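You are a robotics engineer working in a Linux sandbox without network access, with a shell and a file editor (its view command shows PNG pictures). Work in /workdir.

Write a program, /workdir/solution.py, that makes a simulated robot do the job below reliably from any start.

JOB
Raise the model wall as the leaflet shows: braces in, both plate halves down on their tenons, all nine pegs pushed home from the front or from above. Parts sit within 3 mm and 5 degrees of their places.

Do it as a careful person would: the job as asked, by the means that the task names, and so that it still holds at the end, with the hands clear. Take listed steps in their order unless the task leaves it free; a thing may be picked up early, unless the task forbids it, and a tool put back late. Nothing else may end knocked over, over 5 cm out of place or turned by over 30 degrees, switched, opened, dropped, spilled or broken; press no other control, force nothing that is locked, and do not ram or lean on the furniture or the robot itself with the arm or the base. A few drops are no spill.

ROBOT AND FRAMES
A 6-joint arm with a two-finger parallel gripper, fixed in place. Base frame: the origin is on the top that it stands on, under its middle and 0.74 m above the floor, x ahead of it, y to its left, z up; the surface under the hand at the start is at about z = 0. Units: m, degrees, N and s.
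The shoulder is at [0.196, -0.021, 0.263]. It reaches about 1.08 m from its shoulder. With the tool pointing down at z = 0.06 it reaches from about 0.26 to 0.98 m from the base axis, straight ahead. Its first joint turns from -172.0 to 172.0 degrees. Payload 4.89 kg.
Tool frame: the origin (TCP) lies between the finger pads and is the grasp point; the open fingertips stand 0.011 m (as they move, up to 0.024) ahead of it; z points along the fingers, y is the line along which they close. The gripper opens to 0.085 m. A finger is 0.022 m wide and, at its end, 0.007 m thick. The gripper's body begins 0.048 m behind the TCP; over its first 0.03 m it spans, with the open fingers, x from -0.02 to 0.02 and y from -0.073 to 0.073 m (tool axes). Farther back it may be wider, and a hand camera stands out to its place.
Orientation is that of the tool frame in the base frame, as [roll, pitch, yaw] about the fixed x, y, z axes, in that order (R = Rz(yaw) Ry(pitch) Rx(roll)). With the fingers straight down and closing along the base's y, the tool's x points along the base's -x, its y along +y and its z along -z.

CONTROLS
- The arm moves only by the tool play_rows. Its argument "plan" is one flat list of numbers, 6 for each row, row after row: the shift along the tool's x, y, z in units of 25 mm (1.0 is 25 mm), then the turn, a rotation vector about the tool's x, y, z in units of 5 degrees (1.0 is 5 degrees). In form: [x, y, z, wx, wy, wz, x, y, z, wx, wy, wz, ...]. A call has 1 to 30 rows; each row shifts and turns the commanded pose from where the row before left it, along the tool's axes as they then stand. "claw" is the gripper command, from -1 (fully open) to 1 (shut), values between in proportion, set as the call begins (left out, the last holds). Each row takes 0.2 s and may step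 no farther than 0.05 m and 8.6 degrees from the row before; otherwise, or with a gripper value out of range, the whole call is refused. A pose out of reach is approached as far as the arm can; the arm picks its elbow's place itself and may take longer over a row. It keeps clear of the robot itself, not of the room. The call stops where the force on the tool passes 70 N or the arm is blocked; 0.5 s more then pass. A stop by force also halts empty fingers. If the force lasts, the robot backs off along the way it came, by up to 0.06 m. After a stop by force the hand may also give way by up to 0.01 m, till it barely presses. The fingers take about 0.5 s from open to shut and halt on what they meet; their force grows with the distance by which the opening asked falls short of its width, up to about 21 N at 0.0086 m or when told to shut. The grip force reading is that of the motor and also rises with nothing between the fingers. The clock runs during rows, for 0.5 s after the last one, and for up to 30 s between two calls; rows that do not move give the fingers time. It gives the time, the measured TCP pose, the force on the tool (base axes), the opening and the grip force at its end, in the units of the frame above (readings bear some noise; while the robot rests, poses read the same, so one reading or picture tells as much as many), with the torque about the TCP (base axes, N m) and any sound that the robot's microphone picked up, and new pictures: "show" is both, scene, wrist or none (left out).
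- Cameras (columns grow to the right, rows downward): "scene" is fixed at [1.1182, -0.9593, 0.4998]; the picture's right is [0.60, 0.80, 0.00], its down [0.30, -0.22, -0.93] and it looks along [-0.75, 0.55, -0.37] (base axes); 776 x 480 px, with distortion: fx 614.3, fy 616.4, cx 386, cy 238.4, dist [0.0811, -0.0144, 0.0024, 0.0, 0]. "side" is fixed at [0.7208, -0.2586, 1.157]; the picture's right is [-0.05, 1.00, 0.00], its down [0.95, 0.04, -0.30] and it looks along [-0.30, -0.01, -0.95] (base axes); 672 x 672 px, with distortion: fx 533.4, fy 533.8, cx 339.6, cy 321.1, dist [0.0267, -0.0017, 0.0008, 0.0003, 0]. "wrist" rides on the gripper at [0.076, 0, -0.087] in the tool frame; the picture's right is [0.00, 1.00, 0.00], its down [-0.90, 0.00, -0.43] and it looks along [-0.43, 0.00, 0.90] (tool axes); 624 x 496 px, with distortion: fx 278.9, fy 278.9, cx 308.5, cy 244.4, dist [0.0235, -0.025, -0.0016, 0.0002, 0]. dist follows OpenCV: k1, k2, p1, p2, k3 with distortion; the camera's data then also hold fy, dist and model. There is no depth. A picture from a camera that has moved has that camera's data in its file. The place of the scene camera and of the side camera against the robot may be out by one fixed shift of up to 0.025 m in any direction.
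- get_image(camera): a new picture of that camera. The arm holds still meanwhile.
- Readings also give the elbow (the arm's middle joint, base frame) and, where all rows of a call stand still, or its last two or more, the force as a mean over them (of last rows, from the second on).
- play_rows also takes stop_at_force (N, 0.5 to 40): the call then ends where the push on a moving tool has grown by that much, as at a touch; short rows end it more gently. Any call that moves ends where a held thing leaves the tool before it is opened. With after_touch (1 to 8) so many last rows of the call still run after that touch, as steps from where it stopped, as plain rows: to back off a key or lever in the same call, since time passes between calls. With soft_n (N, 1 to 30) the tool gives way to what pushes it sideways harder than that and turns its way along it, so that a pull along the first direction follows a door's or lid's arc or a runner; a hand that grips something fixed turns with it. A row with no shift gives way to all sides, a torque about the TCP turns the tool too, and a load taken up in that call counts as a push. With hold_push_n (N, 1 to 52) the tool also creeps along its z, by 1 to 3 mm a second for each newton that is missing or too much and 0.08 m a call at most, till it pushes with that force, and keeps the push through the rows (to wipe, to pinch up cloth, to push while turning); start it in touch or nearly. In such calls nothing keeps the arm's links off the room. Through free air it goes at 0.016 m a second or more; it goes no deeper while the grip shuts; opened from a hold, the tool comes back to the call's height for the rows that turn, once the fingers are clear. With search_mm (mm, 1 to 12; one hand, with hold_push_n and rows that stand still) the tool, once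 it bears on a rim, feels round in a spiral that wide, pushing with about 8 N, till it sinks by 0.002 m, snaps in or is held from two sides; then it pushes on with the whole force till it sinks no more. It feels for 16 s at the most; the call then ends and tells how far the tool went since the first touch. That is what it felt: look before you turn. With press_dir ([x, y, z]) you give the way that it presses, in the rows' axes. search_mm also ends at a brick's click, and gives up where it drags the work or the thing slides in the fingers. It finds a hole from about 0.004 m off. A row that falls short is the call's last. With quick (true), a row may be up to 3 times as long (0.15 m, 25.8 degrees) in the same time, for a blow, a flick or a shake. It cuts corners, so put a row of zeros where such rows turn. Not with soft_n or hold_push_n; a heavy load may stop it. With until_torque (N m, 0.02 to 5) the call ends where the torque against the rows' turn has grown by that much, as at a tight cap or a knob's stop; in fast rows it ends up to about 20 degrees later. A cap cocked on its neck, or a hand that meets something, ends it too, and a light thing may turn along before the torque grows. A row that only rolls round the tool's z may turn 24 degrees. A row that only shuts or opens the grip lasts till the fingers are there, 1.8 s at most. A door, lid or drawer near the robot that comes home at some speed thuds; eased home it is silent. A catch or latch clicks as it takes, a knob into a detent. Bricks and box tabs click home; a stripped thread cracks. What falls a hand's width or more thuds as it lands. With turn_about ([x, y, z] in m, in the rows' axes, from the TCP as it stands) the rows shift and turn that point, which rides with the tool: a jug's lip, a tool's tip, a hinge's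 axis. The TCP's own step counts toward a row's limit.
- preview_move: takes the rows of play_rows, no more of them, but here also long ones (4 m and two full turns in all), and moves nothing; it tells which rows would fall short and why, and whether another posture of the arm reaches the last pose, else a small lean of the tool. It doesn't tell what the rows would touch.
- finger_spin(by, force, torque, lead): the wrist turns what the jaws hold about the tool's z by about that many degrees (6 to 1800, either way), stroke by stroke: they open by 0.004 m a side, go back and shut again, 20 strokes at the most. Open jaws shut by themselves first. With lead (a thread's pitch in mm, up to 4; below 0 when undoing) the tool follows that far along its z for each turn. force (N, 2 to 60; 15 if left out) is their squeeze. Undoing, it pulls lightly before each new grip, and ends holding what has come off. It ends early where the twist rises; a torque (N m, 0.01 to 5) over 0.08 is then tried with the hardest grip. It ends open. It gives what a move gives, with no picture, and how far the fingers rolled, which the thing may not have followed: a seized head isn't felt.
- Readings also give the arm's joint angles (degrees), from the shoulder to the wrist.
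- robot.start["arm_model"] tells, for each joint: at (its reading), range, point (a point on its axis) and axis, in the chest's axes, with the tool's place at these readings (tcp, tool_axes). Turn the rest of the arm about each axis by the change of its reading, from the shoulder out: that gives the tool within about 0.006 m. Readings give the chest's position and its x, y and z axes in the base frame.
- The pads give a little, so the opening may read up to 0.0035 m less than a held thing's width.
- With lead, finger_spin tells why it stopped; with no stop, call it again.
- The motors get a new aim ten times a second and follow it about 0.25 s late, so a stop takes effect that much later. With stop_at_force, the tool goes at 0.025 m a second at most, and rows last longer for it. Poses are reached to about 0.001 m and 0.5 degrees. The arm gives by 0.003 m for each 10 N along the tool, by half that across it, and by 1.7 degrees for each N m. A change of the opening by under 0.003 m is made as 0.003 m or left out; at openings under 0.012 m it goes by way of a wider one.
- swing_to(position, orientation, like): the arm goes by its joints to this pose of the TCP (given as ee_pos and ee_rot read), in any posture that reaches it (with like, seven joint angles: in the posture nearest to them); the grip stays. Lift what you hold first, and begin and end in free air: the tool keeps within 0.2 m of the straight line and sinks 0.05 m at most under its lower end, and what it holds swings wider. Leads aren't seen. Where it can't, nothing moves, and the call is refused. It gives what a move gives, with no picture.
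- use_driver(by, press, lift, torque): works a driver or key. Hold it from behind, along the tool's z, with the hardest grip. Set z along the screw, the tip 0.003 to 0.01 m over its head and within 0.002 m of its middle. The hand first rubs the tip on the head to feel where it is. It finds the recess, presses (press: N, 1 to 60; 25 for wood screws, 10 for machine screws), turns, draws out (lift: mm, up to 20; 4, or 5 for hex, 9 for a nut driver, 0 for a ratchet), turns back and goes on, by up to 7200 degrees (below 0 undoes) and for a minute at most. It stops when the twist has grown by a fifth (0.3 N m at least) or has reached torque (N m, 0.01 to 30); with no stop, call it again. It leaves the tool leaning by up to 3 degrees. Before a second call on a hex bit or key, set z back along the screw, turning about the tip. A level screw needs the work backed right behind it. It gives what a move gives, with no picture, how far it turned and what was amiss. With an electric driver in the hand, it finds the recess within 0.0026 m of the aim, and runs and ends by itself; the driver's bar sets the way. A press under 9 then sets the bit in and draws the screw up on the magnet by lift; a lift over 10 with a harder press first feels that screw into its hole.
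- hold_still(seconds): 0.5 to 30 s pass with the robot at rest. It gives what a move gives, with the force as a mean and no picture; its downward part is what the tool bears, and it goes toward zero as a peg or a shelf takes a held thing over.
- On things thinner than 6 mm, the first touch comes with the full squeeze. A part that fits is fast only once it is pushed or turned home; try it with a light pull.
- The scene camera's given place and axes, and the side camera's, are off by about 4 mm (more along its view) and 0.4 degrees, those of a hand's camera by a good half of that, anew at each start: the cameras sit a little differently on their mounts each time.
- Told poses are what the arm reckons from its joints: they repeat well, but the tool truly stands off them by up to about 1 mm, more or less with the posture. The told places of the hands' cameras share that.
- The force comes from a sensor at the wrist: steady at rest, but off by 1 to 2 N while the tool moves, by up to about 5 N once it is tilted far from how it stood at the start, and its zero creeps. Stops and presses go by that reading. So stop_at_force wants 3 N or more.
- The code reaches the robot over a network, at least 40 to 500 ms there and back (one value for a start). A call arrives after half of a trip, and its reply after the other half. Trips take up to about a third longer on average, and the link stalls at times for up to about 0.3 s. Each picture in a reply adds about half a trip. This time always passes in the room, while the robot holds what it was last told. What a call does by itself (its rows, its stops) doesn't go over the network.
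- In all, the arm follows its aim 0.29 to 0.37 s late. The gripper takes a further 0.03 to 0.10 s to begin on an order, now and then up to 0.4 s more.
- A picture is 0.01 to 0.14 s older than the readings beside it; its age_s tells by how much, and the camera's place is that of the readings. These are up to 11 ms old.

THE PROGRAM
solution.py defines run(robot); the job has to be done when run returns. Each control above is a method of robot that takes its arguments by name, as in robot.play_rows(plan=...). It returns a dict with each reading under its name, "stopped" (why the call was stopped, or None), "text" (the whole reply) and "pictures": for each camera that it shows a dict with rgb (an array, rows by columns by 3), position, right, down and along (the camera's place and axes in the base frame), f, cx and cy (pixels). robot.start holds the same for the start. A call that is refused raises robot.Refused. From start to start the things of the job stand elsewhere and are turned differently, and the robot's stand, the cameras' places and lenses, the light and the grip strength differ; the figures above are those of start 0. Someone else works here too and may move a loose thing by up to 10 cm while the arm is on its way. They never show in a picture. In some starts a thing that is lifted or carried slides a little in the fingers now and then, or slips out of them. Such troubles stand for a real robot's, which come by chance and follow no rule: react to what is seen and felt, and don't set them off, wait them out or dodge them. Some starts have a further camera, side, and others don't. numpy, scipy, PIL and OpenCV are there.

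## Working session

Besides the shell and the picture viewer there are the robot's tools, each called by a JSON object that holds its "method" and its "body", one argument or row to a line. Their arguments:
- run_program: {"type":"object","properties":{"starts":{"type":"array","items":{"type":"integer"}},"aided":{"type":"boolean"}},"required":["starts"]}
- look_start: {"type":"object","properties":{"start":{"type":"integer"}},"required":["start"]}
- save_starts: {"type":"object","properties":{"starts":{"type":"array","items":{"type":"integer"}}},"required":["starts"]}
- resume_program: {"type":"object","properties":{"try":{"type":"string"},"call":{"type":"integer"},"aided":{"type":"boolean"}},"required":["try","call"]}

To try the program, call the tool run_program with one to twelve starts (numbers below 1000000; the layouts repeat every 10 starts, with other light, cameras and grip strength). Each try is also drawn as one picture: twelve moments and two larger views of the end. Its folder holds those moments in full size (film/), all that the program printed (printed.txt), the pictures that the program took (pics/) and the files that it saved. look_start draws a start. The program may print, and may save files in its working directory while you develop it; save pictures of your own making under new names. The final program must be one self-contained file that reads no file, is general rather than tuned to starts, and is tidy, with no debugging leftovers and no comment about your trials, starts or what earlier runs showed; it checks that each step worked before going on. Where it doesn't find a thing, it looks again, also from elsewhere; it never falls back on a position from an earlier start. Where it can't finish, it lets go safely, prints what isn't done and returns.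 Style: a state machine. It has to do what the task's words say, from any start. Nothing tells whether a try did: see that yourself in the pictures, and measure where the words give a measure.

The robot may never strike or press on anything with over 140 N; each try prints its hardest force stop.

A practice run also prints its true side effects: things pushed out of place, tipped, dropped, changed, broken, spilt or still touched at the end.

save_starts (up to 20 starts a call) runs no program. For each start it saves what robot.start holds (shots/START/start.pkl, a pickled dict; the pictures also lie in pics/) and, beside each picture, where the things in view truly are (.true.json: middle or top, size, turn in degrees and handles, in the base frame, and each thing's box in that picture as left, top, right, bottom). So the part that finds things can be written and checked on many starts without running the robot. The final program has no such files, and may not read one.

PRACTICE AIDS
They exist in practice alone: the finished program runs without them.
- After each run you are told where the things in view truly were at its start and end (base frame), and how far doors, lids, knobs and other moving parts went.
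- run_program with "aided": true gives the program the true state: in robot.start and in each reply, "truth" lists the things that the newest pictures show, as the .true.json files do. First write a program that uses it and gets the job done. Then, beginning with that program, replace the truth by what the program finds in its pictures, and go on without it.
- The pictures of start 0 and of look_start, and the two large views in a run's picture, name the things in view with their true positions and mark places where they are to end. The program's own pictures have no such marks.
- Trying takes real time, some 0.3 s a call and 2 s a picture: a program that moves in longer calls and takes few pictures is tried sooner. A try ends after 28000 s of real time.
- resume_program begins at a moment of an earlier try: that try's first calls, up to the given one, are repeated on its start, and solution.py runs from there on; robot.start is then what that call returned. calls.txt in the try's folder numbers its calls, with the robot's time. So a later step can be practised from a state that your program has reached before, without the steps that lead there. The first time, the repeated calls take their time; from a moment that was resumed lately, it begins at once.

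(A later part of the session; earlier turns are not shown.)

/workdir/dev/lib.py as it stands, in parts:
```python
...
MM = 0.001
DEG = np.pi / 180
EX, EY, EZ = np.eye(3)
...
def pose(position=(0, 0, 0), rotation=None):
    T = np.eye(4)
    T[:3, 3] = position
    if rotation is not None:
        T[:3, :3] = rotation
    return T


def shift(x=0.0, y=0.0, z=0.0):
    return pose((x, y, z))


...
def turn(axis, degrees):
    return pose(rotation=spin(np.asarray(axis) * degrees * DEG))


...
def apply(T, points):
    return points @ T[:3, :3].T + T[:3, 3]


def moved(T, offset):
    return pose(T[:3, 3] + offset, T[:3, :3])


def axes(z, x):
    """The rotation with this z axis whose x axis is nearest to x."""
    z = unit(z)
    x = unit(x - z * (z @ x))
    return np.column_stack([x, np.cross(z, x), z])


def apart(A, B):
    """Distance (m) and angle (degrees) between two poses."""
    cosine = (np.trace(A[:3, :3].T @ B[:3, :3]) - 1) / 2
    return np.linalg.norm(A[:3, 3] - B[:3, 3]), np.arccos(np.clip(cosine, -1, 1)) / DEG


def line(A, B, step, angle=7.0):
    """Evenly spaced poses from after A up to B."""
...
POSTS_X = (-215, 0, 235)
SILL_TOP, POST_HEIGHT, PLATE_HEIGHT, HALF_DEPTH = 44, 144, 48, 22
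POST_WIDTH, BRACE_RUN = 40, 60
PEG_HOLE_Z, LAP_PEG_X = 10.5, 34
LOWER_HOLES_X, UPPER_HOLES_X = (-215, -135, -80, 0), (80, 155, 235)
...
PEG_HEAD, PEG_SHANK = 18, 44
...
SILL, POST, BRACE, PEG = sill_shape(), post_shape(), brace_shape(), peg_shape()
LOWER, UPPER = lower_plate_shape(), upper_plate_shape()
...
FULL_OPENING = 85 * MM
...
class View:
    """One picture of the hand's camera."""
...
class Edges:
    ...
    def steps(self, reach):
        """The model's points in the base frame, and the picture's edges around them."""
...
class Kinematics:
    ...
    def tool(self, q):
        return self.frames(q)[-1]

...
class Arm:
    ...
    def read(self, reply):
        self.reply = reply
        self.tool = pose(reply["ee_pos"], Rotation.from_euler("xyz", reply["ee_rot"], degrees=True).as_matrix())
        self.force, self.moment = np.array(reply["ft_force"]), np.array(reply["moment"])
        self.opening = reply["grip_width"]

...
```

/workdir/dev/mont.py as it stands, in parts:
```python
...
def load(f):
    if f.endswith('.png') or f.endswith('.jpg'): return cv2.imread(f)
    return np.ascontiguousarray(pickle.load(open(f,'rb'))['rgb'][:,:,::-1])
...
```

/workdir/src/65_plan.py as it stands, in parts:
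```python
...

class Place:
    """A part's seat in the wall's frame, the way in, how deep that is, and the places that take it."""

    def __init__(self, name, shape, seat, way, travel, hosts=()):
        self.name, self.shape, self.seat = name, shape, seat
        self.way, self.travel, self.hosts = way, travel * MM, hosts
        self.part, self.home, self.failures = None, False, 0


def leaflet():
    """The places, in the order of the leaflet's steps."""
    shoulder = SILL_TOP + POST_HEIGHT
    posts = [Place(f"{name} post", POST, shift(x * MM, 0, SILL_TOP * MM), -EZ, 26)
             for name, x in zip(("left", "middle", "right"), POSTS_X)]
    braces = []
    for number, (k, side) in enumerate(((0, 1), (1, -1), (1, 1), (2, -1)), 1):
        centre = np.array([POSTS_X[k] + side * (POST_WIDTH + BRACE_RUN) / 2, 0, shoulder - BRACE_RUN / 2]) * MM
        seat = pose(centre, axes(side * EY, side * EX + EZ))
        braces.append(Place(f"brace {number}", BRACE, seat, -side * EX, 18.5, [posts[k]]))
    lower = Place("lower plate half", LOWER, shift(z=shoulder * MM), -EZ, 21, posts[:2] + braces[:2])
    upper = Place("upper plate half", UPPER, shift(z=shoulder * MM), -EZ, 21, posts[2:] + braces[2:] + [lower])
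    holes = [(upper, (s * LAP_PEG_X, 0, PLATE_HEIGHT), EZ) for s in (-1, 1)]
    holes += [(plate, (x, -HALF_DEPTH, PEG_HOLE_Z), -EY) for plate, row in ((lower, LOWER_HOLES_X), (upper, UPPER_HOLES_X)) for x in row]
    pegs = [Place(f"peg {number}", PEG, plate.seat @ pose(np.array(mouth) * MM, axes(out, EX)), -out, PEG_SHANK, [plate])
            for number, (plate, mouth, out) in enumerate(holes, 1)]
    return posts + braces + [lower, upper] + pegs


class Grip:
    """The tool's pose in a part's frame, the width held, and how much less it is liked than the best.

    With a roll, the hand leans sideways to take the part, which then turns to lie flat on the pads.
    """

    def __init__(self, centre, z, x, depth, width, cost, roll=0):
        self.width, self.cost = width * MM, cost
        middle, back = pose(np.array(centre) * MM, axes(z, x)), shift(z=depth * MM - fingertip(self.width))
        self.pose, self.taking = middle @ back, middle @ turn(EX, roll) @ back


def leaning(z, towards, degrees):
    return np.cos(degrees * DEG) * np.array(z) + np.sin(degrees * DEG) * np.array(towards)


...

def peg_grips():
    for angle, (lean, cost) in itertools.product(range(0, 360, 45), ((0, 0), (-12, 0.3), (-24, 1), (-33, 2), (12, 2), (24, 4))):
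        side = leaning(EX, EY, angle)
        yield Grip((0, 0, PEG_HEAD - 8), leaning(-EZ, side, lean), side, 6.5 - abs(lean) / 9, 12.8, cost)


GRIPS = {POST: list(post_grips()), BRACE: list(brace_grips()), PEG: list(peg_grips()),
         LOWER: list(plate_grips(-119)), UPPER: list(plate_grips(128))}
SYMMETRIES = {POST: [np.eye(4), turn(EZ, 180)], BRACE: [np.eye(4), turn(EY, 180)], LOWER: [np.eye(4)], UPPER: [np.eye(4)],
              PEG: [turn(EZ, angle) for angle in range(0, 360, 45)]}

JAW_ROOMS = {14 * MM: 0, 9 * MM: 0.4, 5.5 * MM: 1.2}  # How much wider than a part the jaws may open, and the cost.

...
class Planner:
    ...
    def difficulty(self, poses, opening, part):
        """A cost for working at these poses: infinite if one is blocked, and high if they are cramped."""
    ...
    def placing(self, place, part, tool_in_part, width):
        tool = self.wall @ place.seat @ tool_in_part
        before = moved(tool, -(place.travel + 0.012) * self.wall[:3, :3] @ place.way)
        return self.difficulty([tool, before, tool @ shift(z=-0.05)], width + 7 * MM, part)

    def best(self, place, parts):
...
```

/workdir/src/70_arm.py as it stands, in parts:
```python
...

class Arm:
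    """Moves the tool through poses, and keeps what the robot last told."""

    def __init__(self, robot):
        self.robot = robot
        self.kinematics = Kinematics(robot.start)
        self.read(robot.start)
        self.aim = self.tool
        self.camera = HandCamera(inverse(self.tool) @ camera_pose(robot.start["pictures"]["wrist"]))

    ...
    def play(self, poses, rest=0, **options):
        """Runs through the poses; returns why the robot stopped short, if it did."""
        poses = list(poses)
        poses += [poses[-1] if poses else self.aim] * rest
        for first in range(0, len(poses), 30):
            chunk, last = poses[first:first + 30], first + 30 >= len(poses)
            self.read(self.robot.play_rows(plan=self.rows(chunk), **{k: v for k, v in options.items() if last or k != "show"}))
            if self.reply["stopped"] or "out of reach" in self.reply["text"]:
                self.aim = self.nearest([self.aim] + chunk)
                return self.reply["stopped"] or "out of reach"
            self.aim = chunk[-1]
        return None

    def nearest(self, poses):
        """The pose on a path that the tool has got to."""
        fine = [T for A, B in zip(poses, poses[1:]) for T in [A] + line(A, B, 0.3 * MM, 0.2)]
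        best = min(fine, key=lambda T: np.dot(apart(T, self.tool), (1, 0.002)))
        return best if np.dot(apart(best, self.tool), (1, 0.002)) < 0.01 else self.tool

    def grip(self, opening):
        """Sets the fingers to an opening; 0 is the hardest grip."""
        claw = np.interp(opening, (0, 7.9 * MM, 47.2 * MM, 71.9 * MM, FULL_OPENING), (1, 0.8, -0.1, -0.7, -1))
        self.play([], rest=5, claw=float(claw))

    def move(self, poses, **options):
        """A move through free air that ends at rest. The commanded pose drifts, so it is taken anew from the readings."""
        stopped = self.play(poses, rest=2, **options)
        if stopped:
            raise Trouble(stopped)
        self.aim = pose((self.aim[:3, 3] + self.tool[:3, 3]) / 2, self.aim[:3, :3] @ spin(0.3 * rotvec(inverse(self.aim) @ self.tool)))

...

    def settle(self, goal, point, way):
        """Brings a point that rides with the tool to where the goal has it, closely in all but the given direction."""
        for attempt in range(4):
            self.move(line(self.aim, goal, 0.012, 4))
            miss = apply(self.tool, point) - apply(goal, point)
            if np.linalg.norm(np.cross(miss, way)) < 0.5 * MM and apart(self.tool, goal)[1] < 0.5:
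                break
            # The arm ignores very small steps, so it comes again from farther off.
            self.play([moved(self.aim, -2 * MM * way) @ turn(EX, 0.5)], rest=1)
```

View /workdir/runs/022_start1/film.png

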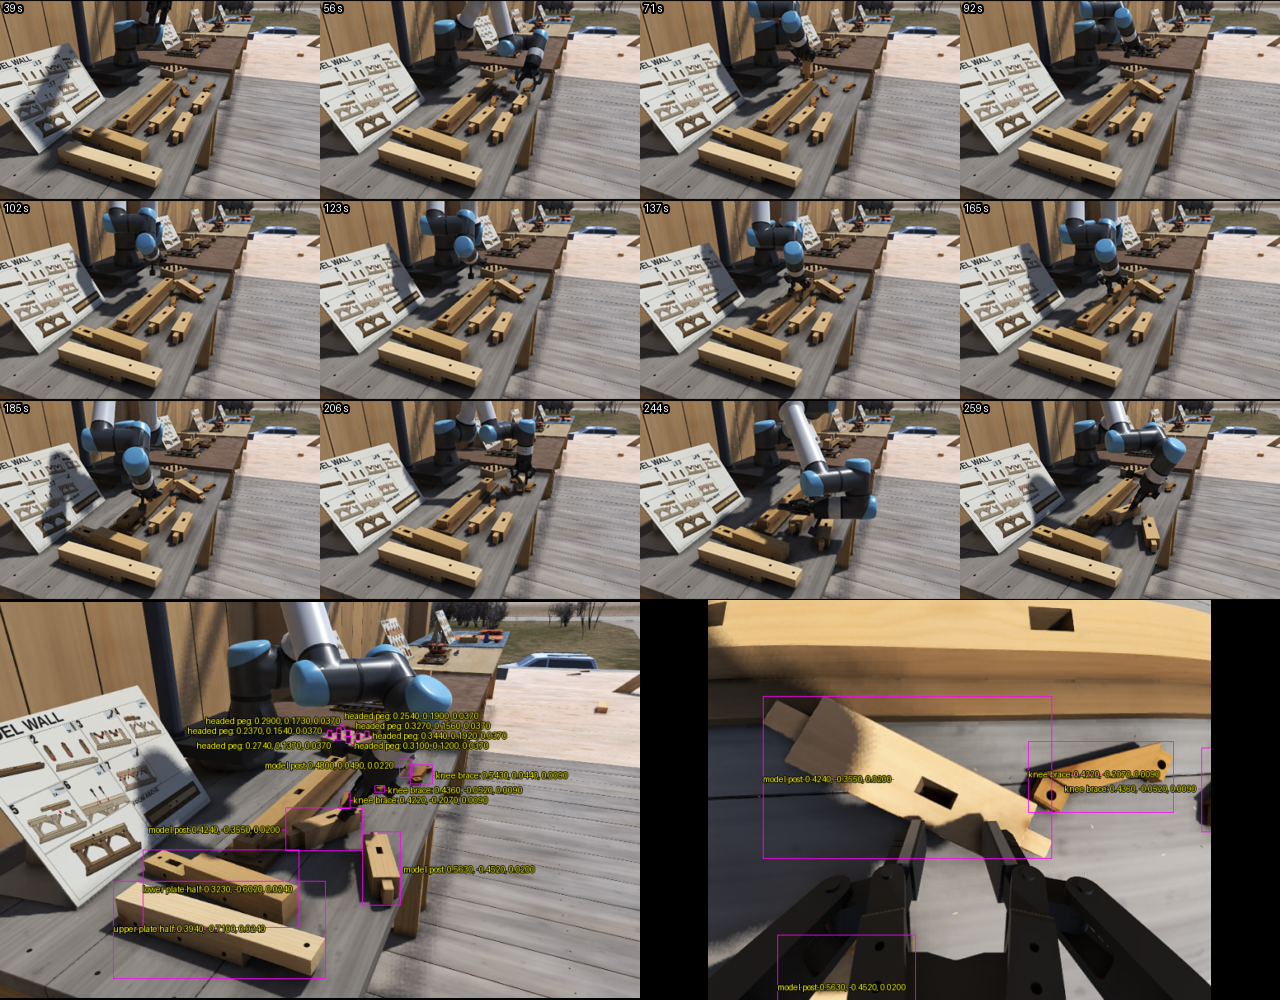

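```bash
cd /workdir && cat runs/022_start1/printed.txt | head; diff <(cut -d' ' -f1,2,4 runs/021_start1/calls.txt) <(cut -d' ' -f1,2,4 runs/022_start1/calls.txt) | head -40; sed -n 18,40p runs/021_start1/calls.txt; echo; sed -n 18,40p runs/022_start1/calls.txt
```

```text
TROUBLE stopped in row 26: the force on the tool passed its limit at 81 N (the readings are from after the stop); the commanded pose is now the measured one
30,144c30,137
< 30 67.2 play_rows
< 31 67.6 preview_move
< 32 70.8 play_rows
< 33 81.0 play_rows
< 34 81.2 preview_move
< 35 84.4 play_rows
< 36 87.8 play_rows
< 37 89.8 play_rows
< 38 93.0 play_rows
< 39 94.2 play_rows
< 40 94.7 preview_move
< 41 99.9 play_rows
< 42 101.5 play_rows
< 43 102.7 play_rows
< 44 103.9 play_rows
< 45 105.1 play_rows
< 46 106.3 play_rows
< 47 107.5 play_rows
< 48 108.8 play_rows
< 49 110.0 play_rows
< 50 111.2 play_rows
< 51 112.3 play_rows
< 52 113.5 play_rows
< 53 114.7 play_rows
< 54 114.9 get_image
< 55 116.4 play_rows
< 56 118.9 play_rows
< 57 121.0 play_rows
< 58 124.4 play_rows
< 59 124.6 preview_move
< 60 128.9 play_rows
< 61 132.3 play_rows
< 62 134.3 play_rows
< 63 137.6 play_rows
< 64 138.8 play_rows
< 65 139.2 preview_move
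< 66 145.6 play_rows
< 67 147.2 play_rows
< 68 148.4 play_rows
18 35.5 s preview_move
19 38.3 s play_rows
20 38.6 s preview_move
21 41.6 s play_rows
22 49.9 s play_rows
23 50.2 s preview_move
24 55.6 s play_rows
25 59.0 s play_rows
26 61.0 s play_rows
27 64.2 s play_rows
28 65.4 s play_rows
29 66.0 s preview_move
30 67.2 s play_rows
31 67.6 s preview_move
32 70.8 s play_rows
33 81.0 s play_rows
34 81.2 s preview_move
35 84.4 s play_rows
36 87.8 s play_rows
37 89.8 s play_rows
38 93.0 s play_rows
39 94.2 s play_rows
40 94.7 s preview_move

18 35.5 s preview_move
19 38.3 s play_rows
20 38.6 s preview_move
21 41.6 s play_rows
22 49.9 s play_rows
23 50.2 s preview_move
24 55.6 s play_rows
25 59.0 s play_rows
26 61.0 s play_rows
27 64.2 s play_rows
28 65.4 s play_rows
29 66.0 s preview_move
30 71.2 s play_rows
31 71.6 s preview_move
32 74.8 s play_rows
33 84.8 s play_rows
34 85.0 s preview_move
35 88.2 s play_rows
36 91.6 s play_rows
37 93.8 s play_rows
38 97.0 s play_rows
39 98.2 s play_rows
40 98.8 s preview_move
```

```bash
cd /workdir && export OMP_NUM_THREADS=1 OPENBLAS_NUM_THREADS=1
python3 - <<'E'
s=open('src/65_plan.py').read()
a=s.index('class Place:'); b=s.index('class Grip:')
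s=s[:a]+'''class Place:
    """A part's seat in the wall's frame, the way in and its length, the points that lead, and the places that take it."""

    CLEAR = 3.2 * MM

    def __init__(self, name, shape, seat, way, travel, tips, hosts=()):
        self.name, self.shape, self.seat, self.hosts = name, shape, seat, hosts
        self.way, self.travel, self.tips = way, travel * MM, np.array(tips) * MM
        # The hand only starts a peg; the fingertips push it the rest of the way.
        self.short = 14 * MM if shape is PEG else 0.0
        self.part, self.home, self.failures = None, False, 0

    def stations(self, tool, wall):
        """The poses that lead to the tool's pose at the seat: from where the joint is in sight to its mouth."""
        way = wall[:3, :3] @ self.way
        mouth = moved(tool, -(self.travel + self.CLEAR) * way)
        if self.shape is BRACE:
            return [mouth @ shift(z=-0.05), mouth]
        if self.shape in (LOWER, UPPER):
            return [moved(mouth, -0.025 * way - 0.055 * wall[:3, 1]), moved(mouth, -0.015 * way), mouth]
        return [moved(mouth, -0.025 * way), mouth]


def leaflet():
    """The places, in the order of the leaflet's steps."""
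    shoulder = SILL_TOP + POST_HEIGHT
    posts = [Place(f"the {name} post", POST, shift(x * MM, 0, SILL_TOP * MM), -EZ, 26, [(x, 0, SILL_TOP - 26)])
             for name, x in zip(("left", "middle", "right"), POSTS_X)]
    braces = []
    for number, (k, side) in enumerate(((0, 1), (1, -1), (1, 1), (2, -1)), 1):
        centre = np.array([POSTS_X[k] + side * (POST_WIDTH + BRACE_RUN) / 2, 0, shoulder - BRACE_RUN / 2]) * MM
        seat = pose(centre, axes(side * EY, side * EX + EZ))
        braces.append(Place(f"brace {number}", BRACE, seat, -side * EX, 18.8, [(POSTS_X[k], 0, shoulder - BRACE_RUN)], [posts[k]]))
    lower = Place("the lower plate half", LOWER, shift(z=shoulder * MM), -EZ, 21, [(x, 0, shoulder) for x in LOWER_HOLES_X],
                  [posts[0], braces[0], braces[1], posts[1]])
    upper = Place("the upper plate half", UPPER, shift(z=shoulder * MM), -EZ, 24, [(x, 0, shoulder) for x in UPPER_HOLES_X],
                  [braces[2], braces[3], posts[2]])
    holes = [(upper, (s * LAP_PEG_X, 0, PLATE_HEIGHT), EZ) for s in (-1, 1)]
    holes += [(plate, (x, -HALF_DEPTH, PEG_HOLE_Z), -EY) for plate, row in ((lower, LOWER_HOLES_X), (upper, UPPER_HOLES_X)) for x in row]
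    pegs = []
    for number, (plate, mouth, out) in enumerate(holes, 1):
        mouth = mouth + shoulder * EZ
        pegs.append(Place(f"peg {number}", PEG, pose(mouth * MM, axes(out, EX)), -out, PEG_SHANK, [mouth - PEG_SHANK * out], [plate]))
    return posts + braces + [lower, upper] + pegs


'''+s[b:]
s=s.replace('''        before = moved(tool, -(place.travel + 0.012) * self.wall[:3, :3] @ place.way)
        return self.difficulty([tool, before, tool @ shift(z=-0.05)], width + 7 * MM, part)
''','''        last = moved(tool, -place.short * self.wall[:3, :3] @ place.way)
        return self.difficulty([last, last @ shift(z=-0.05)] + place.stations(tool, self.wall), width + 7 * MM, part)
''')
s=s.replace('''    for angle, (lean, cost) in itertools.product(range(0, 360, 45), ((0, 0), (-12, 0.3), (-24, 1), (-33, 2), (12, 2), (24, 4))):
        side = leaning(EX, EY, angle)
        yield Grip((0, 0, PEG_HEAD - 8), leaning(-EZ, side, lean), side, 6.5 - abs(lean) / 9, 12.8, cost)
''','''    """Along the peg for one that stands, and across it for one that lies."""
    leans = ((0, 0), (-12, 0.3), (-24, 1), (-33, 2), (12, 2), (24, 4), (-45, 4), (-58, 5), (-75, 6), (-90, 7), (58, 8), (90, 9))
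    for angle, (lean, cost) in itertools.product(range(0, 360, 45), leans):
        side = leaning(EX, EY, angle)
        depth = np.interp(abs(lean), (0, 33, 45, 58, 75, 90), (6.5, 2.8, -3, -1, 2, 4))
        yield Grip((0, 0, PEG_HEAD - 8), leaning(-EZ, side, lean), leaning(side, EZ, lean), depth, 12.8, cost)
''')
open('src/65_plan.py','w').write(s)
E
cat dev/t3.py; grep -n "ft_force\|stopped\|text" /dev/null; python3 - <<'E'
import pickle
d=pickle.load(open('/workdir/shots/0/start.pkl','rb')); print(d.keys()); print(d['text'][:600])
E
```

```text
from util import *
s=pickle.load(open('shots/0/start.pkl','rb')); K=Kinematics(s)
L=pickle.load(open('dev/layouts.pkl','rb'))
for lay in map(int,sys.argv[1:]):
    room=Room(K); room.things=[Thing(SH[k],T) for k,T in L[lay]]; W=room.things[0].pose; B=room.things[1].pose
    room.things+=[Thing(PEG,B@shift(i*.04,j*.04,.05)) for i in(-1,0,1) for j in (-1,0,1)]
    room.fixtures.append(Thing(LEAFLET,W)); pl=Planner(room,W)
    used=[]; out=[]; t0=time.time(); P=leaflet()
    while P:
        p=P[0]; parts=[t for t in room.things if t.shape is p.shape and t not in used]
        h=pl.first([x for x in P if x.shape is POST],parts) if p.shape is POST else pl.best(p,parts)
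        if not h: out.append(p.name+' NONE'); P.remove(p); continue
        p=h.place; P.remove(p); used.append(h.part); T=W@p.seat@h.symmetry@h.grip.pose; G=h.part.pose@h.grip.pose; Tw=inverse(W)@T
        out.append(f"{p.name[:2]}{p.name[-1]} {h.cost:.1f}"+(f" s{K.slack(K.solve(G)):.0f}/{K.slack(K.solve(T)):.0f} z{np.round(Tw[:3,2]*10).astype(int).tolist()}".replace(', ',',') if p.shape is POST else ''))
        h.part.pose=W@p.seat
    print('layout',lay,round(time.time()-t0),' | '.join(out))
dict_keys(['stopped', 'text', 't', 'ee_pos', 'ee_rot', 'ft_force', 'moment', 'grip_width', 'gripper_force', 'joint angles', 'elbow', 'chest position', 'chest axes', 'pictures', 'arm_model'])
t: 0.0
ee_pos: [0.1246, -0.4591, 0.2533]
ee_rot: [-179.9, 0.0, 179.9]
ft_force: [0.0, 0.0, 0.0]
moment: [0.0, 0.0, 0.0]
grip_width: 0.0851
gripper_force: 0.0
joint angles: [-98.8, 0.3, 0.0, 119.2, 119.6, 90.0, -98.7]
elbow: [0.0671, -0.0029, 0.688]
chest position: [0.0, 0.0, 0.263]
chest axes: [[1.0, 0.0, 0.0], [0.0, 1.0, 0.0], [0.0, 0.0, 1.0]]
```

```bash
cd /workdir && export OMP_NUM_THREADS=1 OPENBLAS_NUM_THREADS=1 && python3 - <<'E'
s=open('src/65_plan.py').read()
a=s.index('def peg_grips():'); b=s.index('GRIPS = ')
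s=s[:a]+'''def peg_grips():
    """Along the peg for one that stands, and across it for one that lies."""
    for angle in range(0, 360, 45):
        side = leaning(EX, EY, angle)
        for lean, cost in ((0, 0), (-12, 0.3), (-24, 1), (-33, 2), (12, 2), (24, 4)):
            yield Grip((0, 0, 10), leaning(-EZ, side, lean), side, 6.5 - abs(lean) / 9, 12.8, cost)
        for lean, cost in ((-60, 5), (-75, 5), (-90, 5), (60, 6), (75, 6), (90, 6)):
            along, across = np.cos(lean * DEG), abs(np.sin(lean * DEG))
            yield Grip((0, 0, 10 - 8 * along), leaning(-EZ, side, lean), leaning(side, EZ, lean), (4.5 - 11 * along) / across, 12.8, cost)


'''+s[b:]
open('src/65_plan.py','w').write(s)

s=open('src/70_arm.py').read()
s=s.replace('''class Arm:
''','''class Slipped(Trouble):
    """What the hand held has left it."""


class Arm:
''',1)
s=s.replace('''            if self.reply["stopped"] or "out of reach" in self.reply["text"]:
                self.aim = self.nearest([self.aim] + chunk)
                return self.reply["stopped"] or "out of reach"
''','''            stopped = self.reply["stopped"] or ("out of reach" if "out of reach" in self.reply["text"] else None)
            if stopped:
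                self.aim = self.tool if "now the measured one" in stopped else self.nearest([self.aim] + chunk)
                if "left the tool" in stopped:
                    raise Slipped("the part slipped out of the fingers")
                return stopped
''')
s=s.replace('''    def grip(self, opening):
        """Sets the fingers to an opening; 0 is the hardest grip."""
        claw = np.interp(opening, (0, 7.9 * MM, 47.2 * MM, 71.9 * MM, FULL_OPENING), (1, 0.8, -0.1, -0.7, -1))
        self.play([], rest=5, claw=float(claw))
''','''    def grip(self, opening):
        """Sets the fingers to an opening; 0 is the hardest grip."""
        claw = np.interp(opening, (0, 7.9 * MM, 47.2 * MM, 71.9 * MM, FULL_OPENING), (1, 0.8, -0.1, -0.7, -1))
        self.play([], rest=6, claw=float(claw))

    def picture(self):
        return View(self.robot.get_image(camera="wrist")["pictures"]["wrist"], self.camera, self.tool, self.opening)
''')
a=s.index('    def settle(')
s=s[:a]+'''    def settle(self, goal, points, way):
        """Brings points that ride with the tool to where the goal has them, closely in all but the given direction."""
        for allowed in (0.45, 0.5, 0.6, 0.8, np.inf):
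            self.move(line(self.aim, goal, 0.012, 4))
            misses = np.cross(apply(self.tool, points) - apply(goal, points), way)
            if np.linalg.norm(misses, axis=1).max() < allowed * MM and apart(self.tool, goal)[1] < allowed:
                break
            # The arm ignores very small steps, so it comes again from farther off.
            self.play([moved(self.aim, -2 * MM * way) @ turn(EX, 0.5)], rest=1)

    def feed(self, way, distance, force, step=2.5 * MM):
        """Advances step by step till the tool has gone the distance or pushes with this force; returns the push."""
        start, free, push = self.tool[:3, 3], self.force, 0.0
        for _ in range(int((distance + force * 0.4 * MM) / step) + 2):
            left = distance - (self.tool[:3, 3] - start) @ way
            if left < 0.5 * MM or push > force or np.linalg.norm(self.force - free) > force + 15:
                break
            if self.play([moved(self.aim, np.clip(left, 1 * MM, step) * way)], rest=1):
                break
            push = (free - self.force) @ way
        return push
'''
open('src/70_arm.py','w').write(s)
E
grep -n "stopped in row\|commanded pose" -r runs/*/printed.txt | cut -c1-260 | sed 's/.*printed.txt:[0-9]*://' | sed 's/[0-9]\+/N/g' | sort | uniq -c | sort -rn | head -12
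```

```text
      2 TROUBLE stopped in row N: the held thing left the tool; the commanded pose is now the measured one
      1 touch N.N [ N.N -N.N   N.N] [N.N, -N.N, N.N] [-N.N, N.N, N.N] [N.N, -N.N, N.N] N.N stopped in row N: the force on the tool changed by as much as was asked; the commanded pose now lies on the row's line, as far along a
      1 stopped in row N: the force on the tool changed by as much as was asked; the commanded pose now lies on the row's line, as far along as the tool got
      1 TROUBLE stopped in row N: the force on the tool passed its limit at N N (the readings are from after the stop); the commanded pose is now the measured one
      1 STOP stopped in row N: the force on the tool changed by as much as was asked; the commanded pose now lies on the row's line, as far along as the tool got
```

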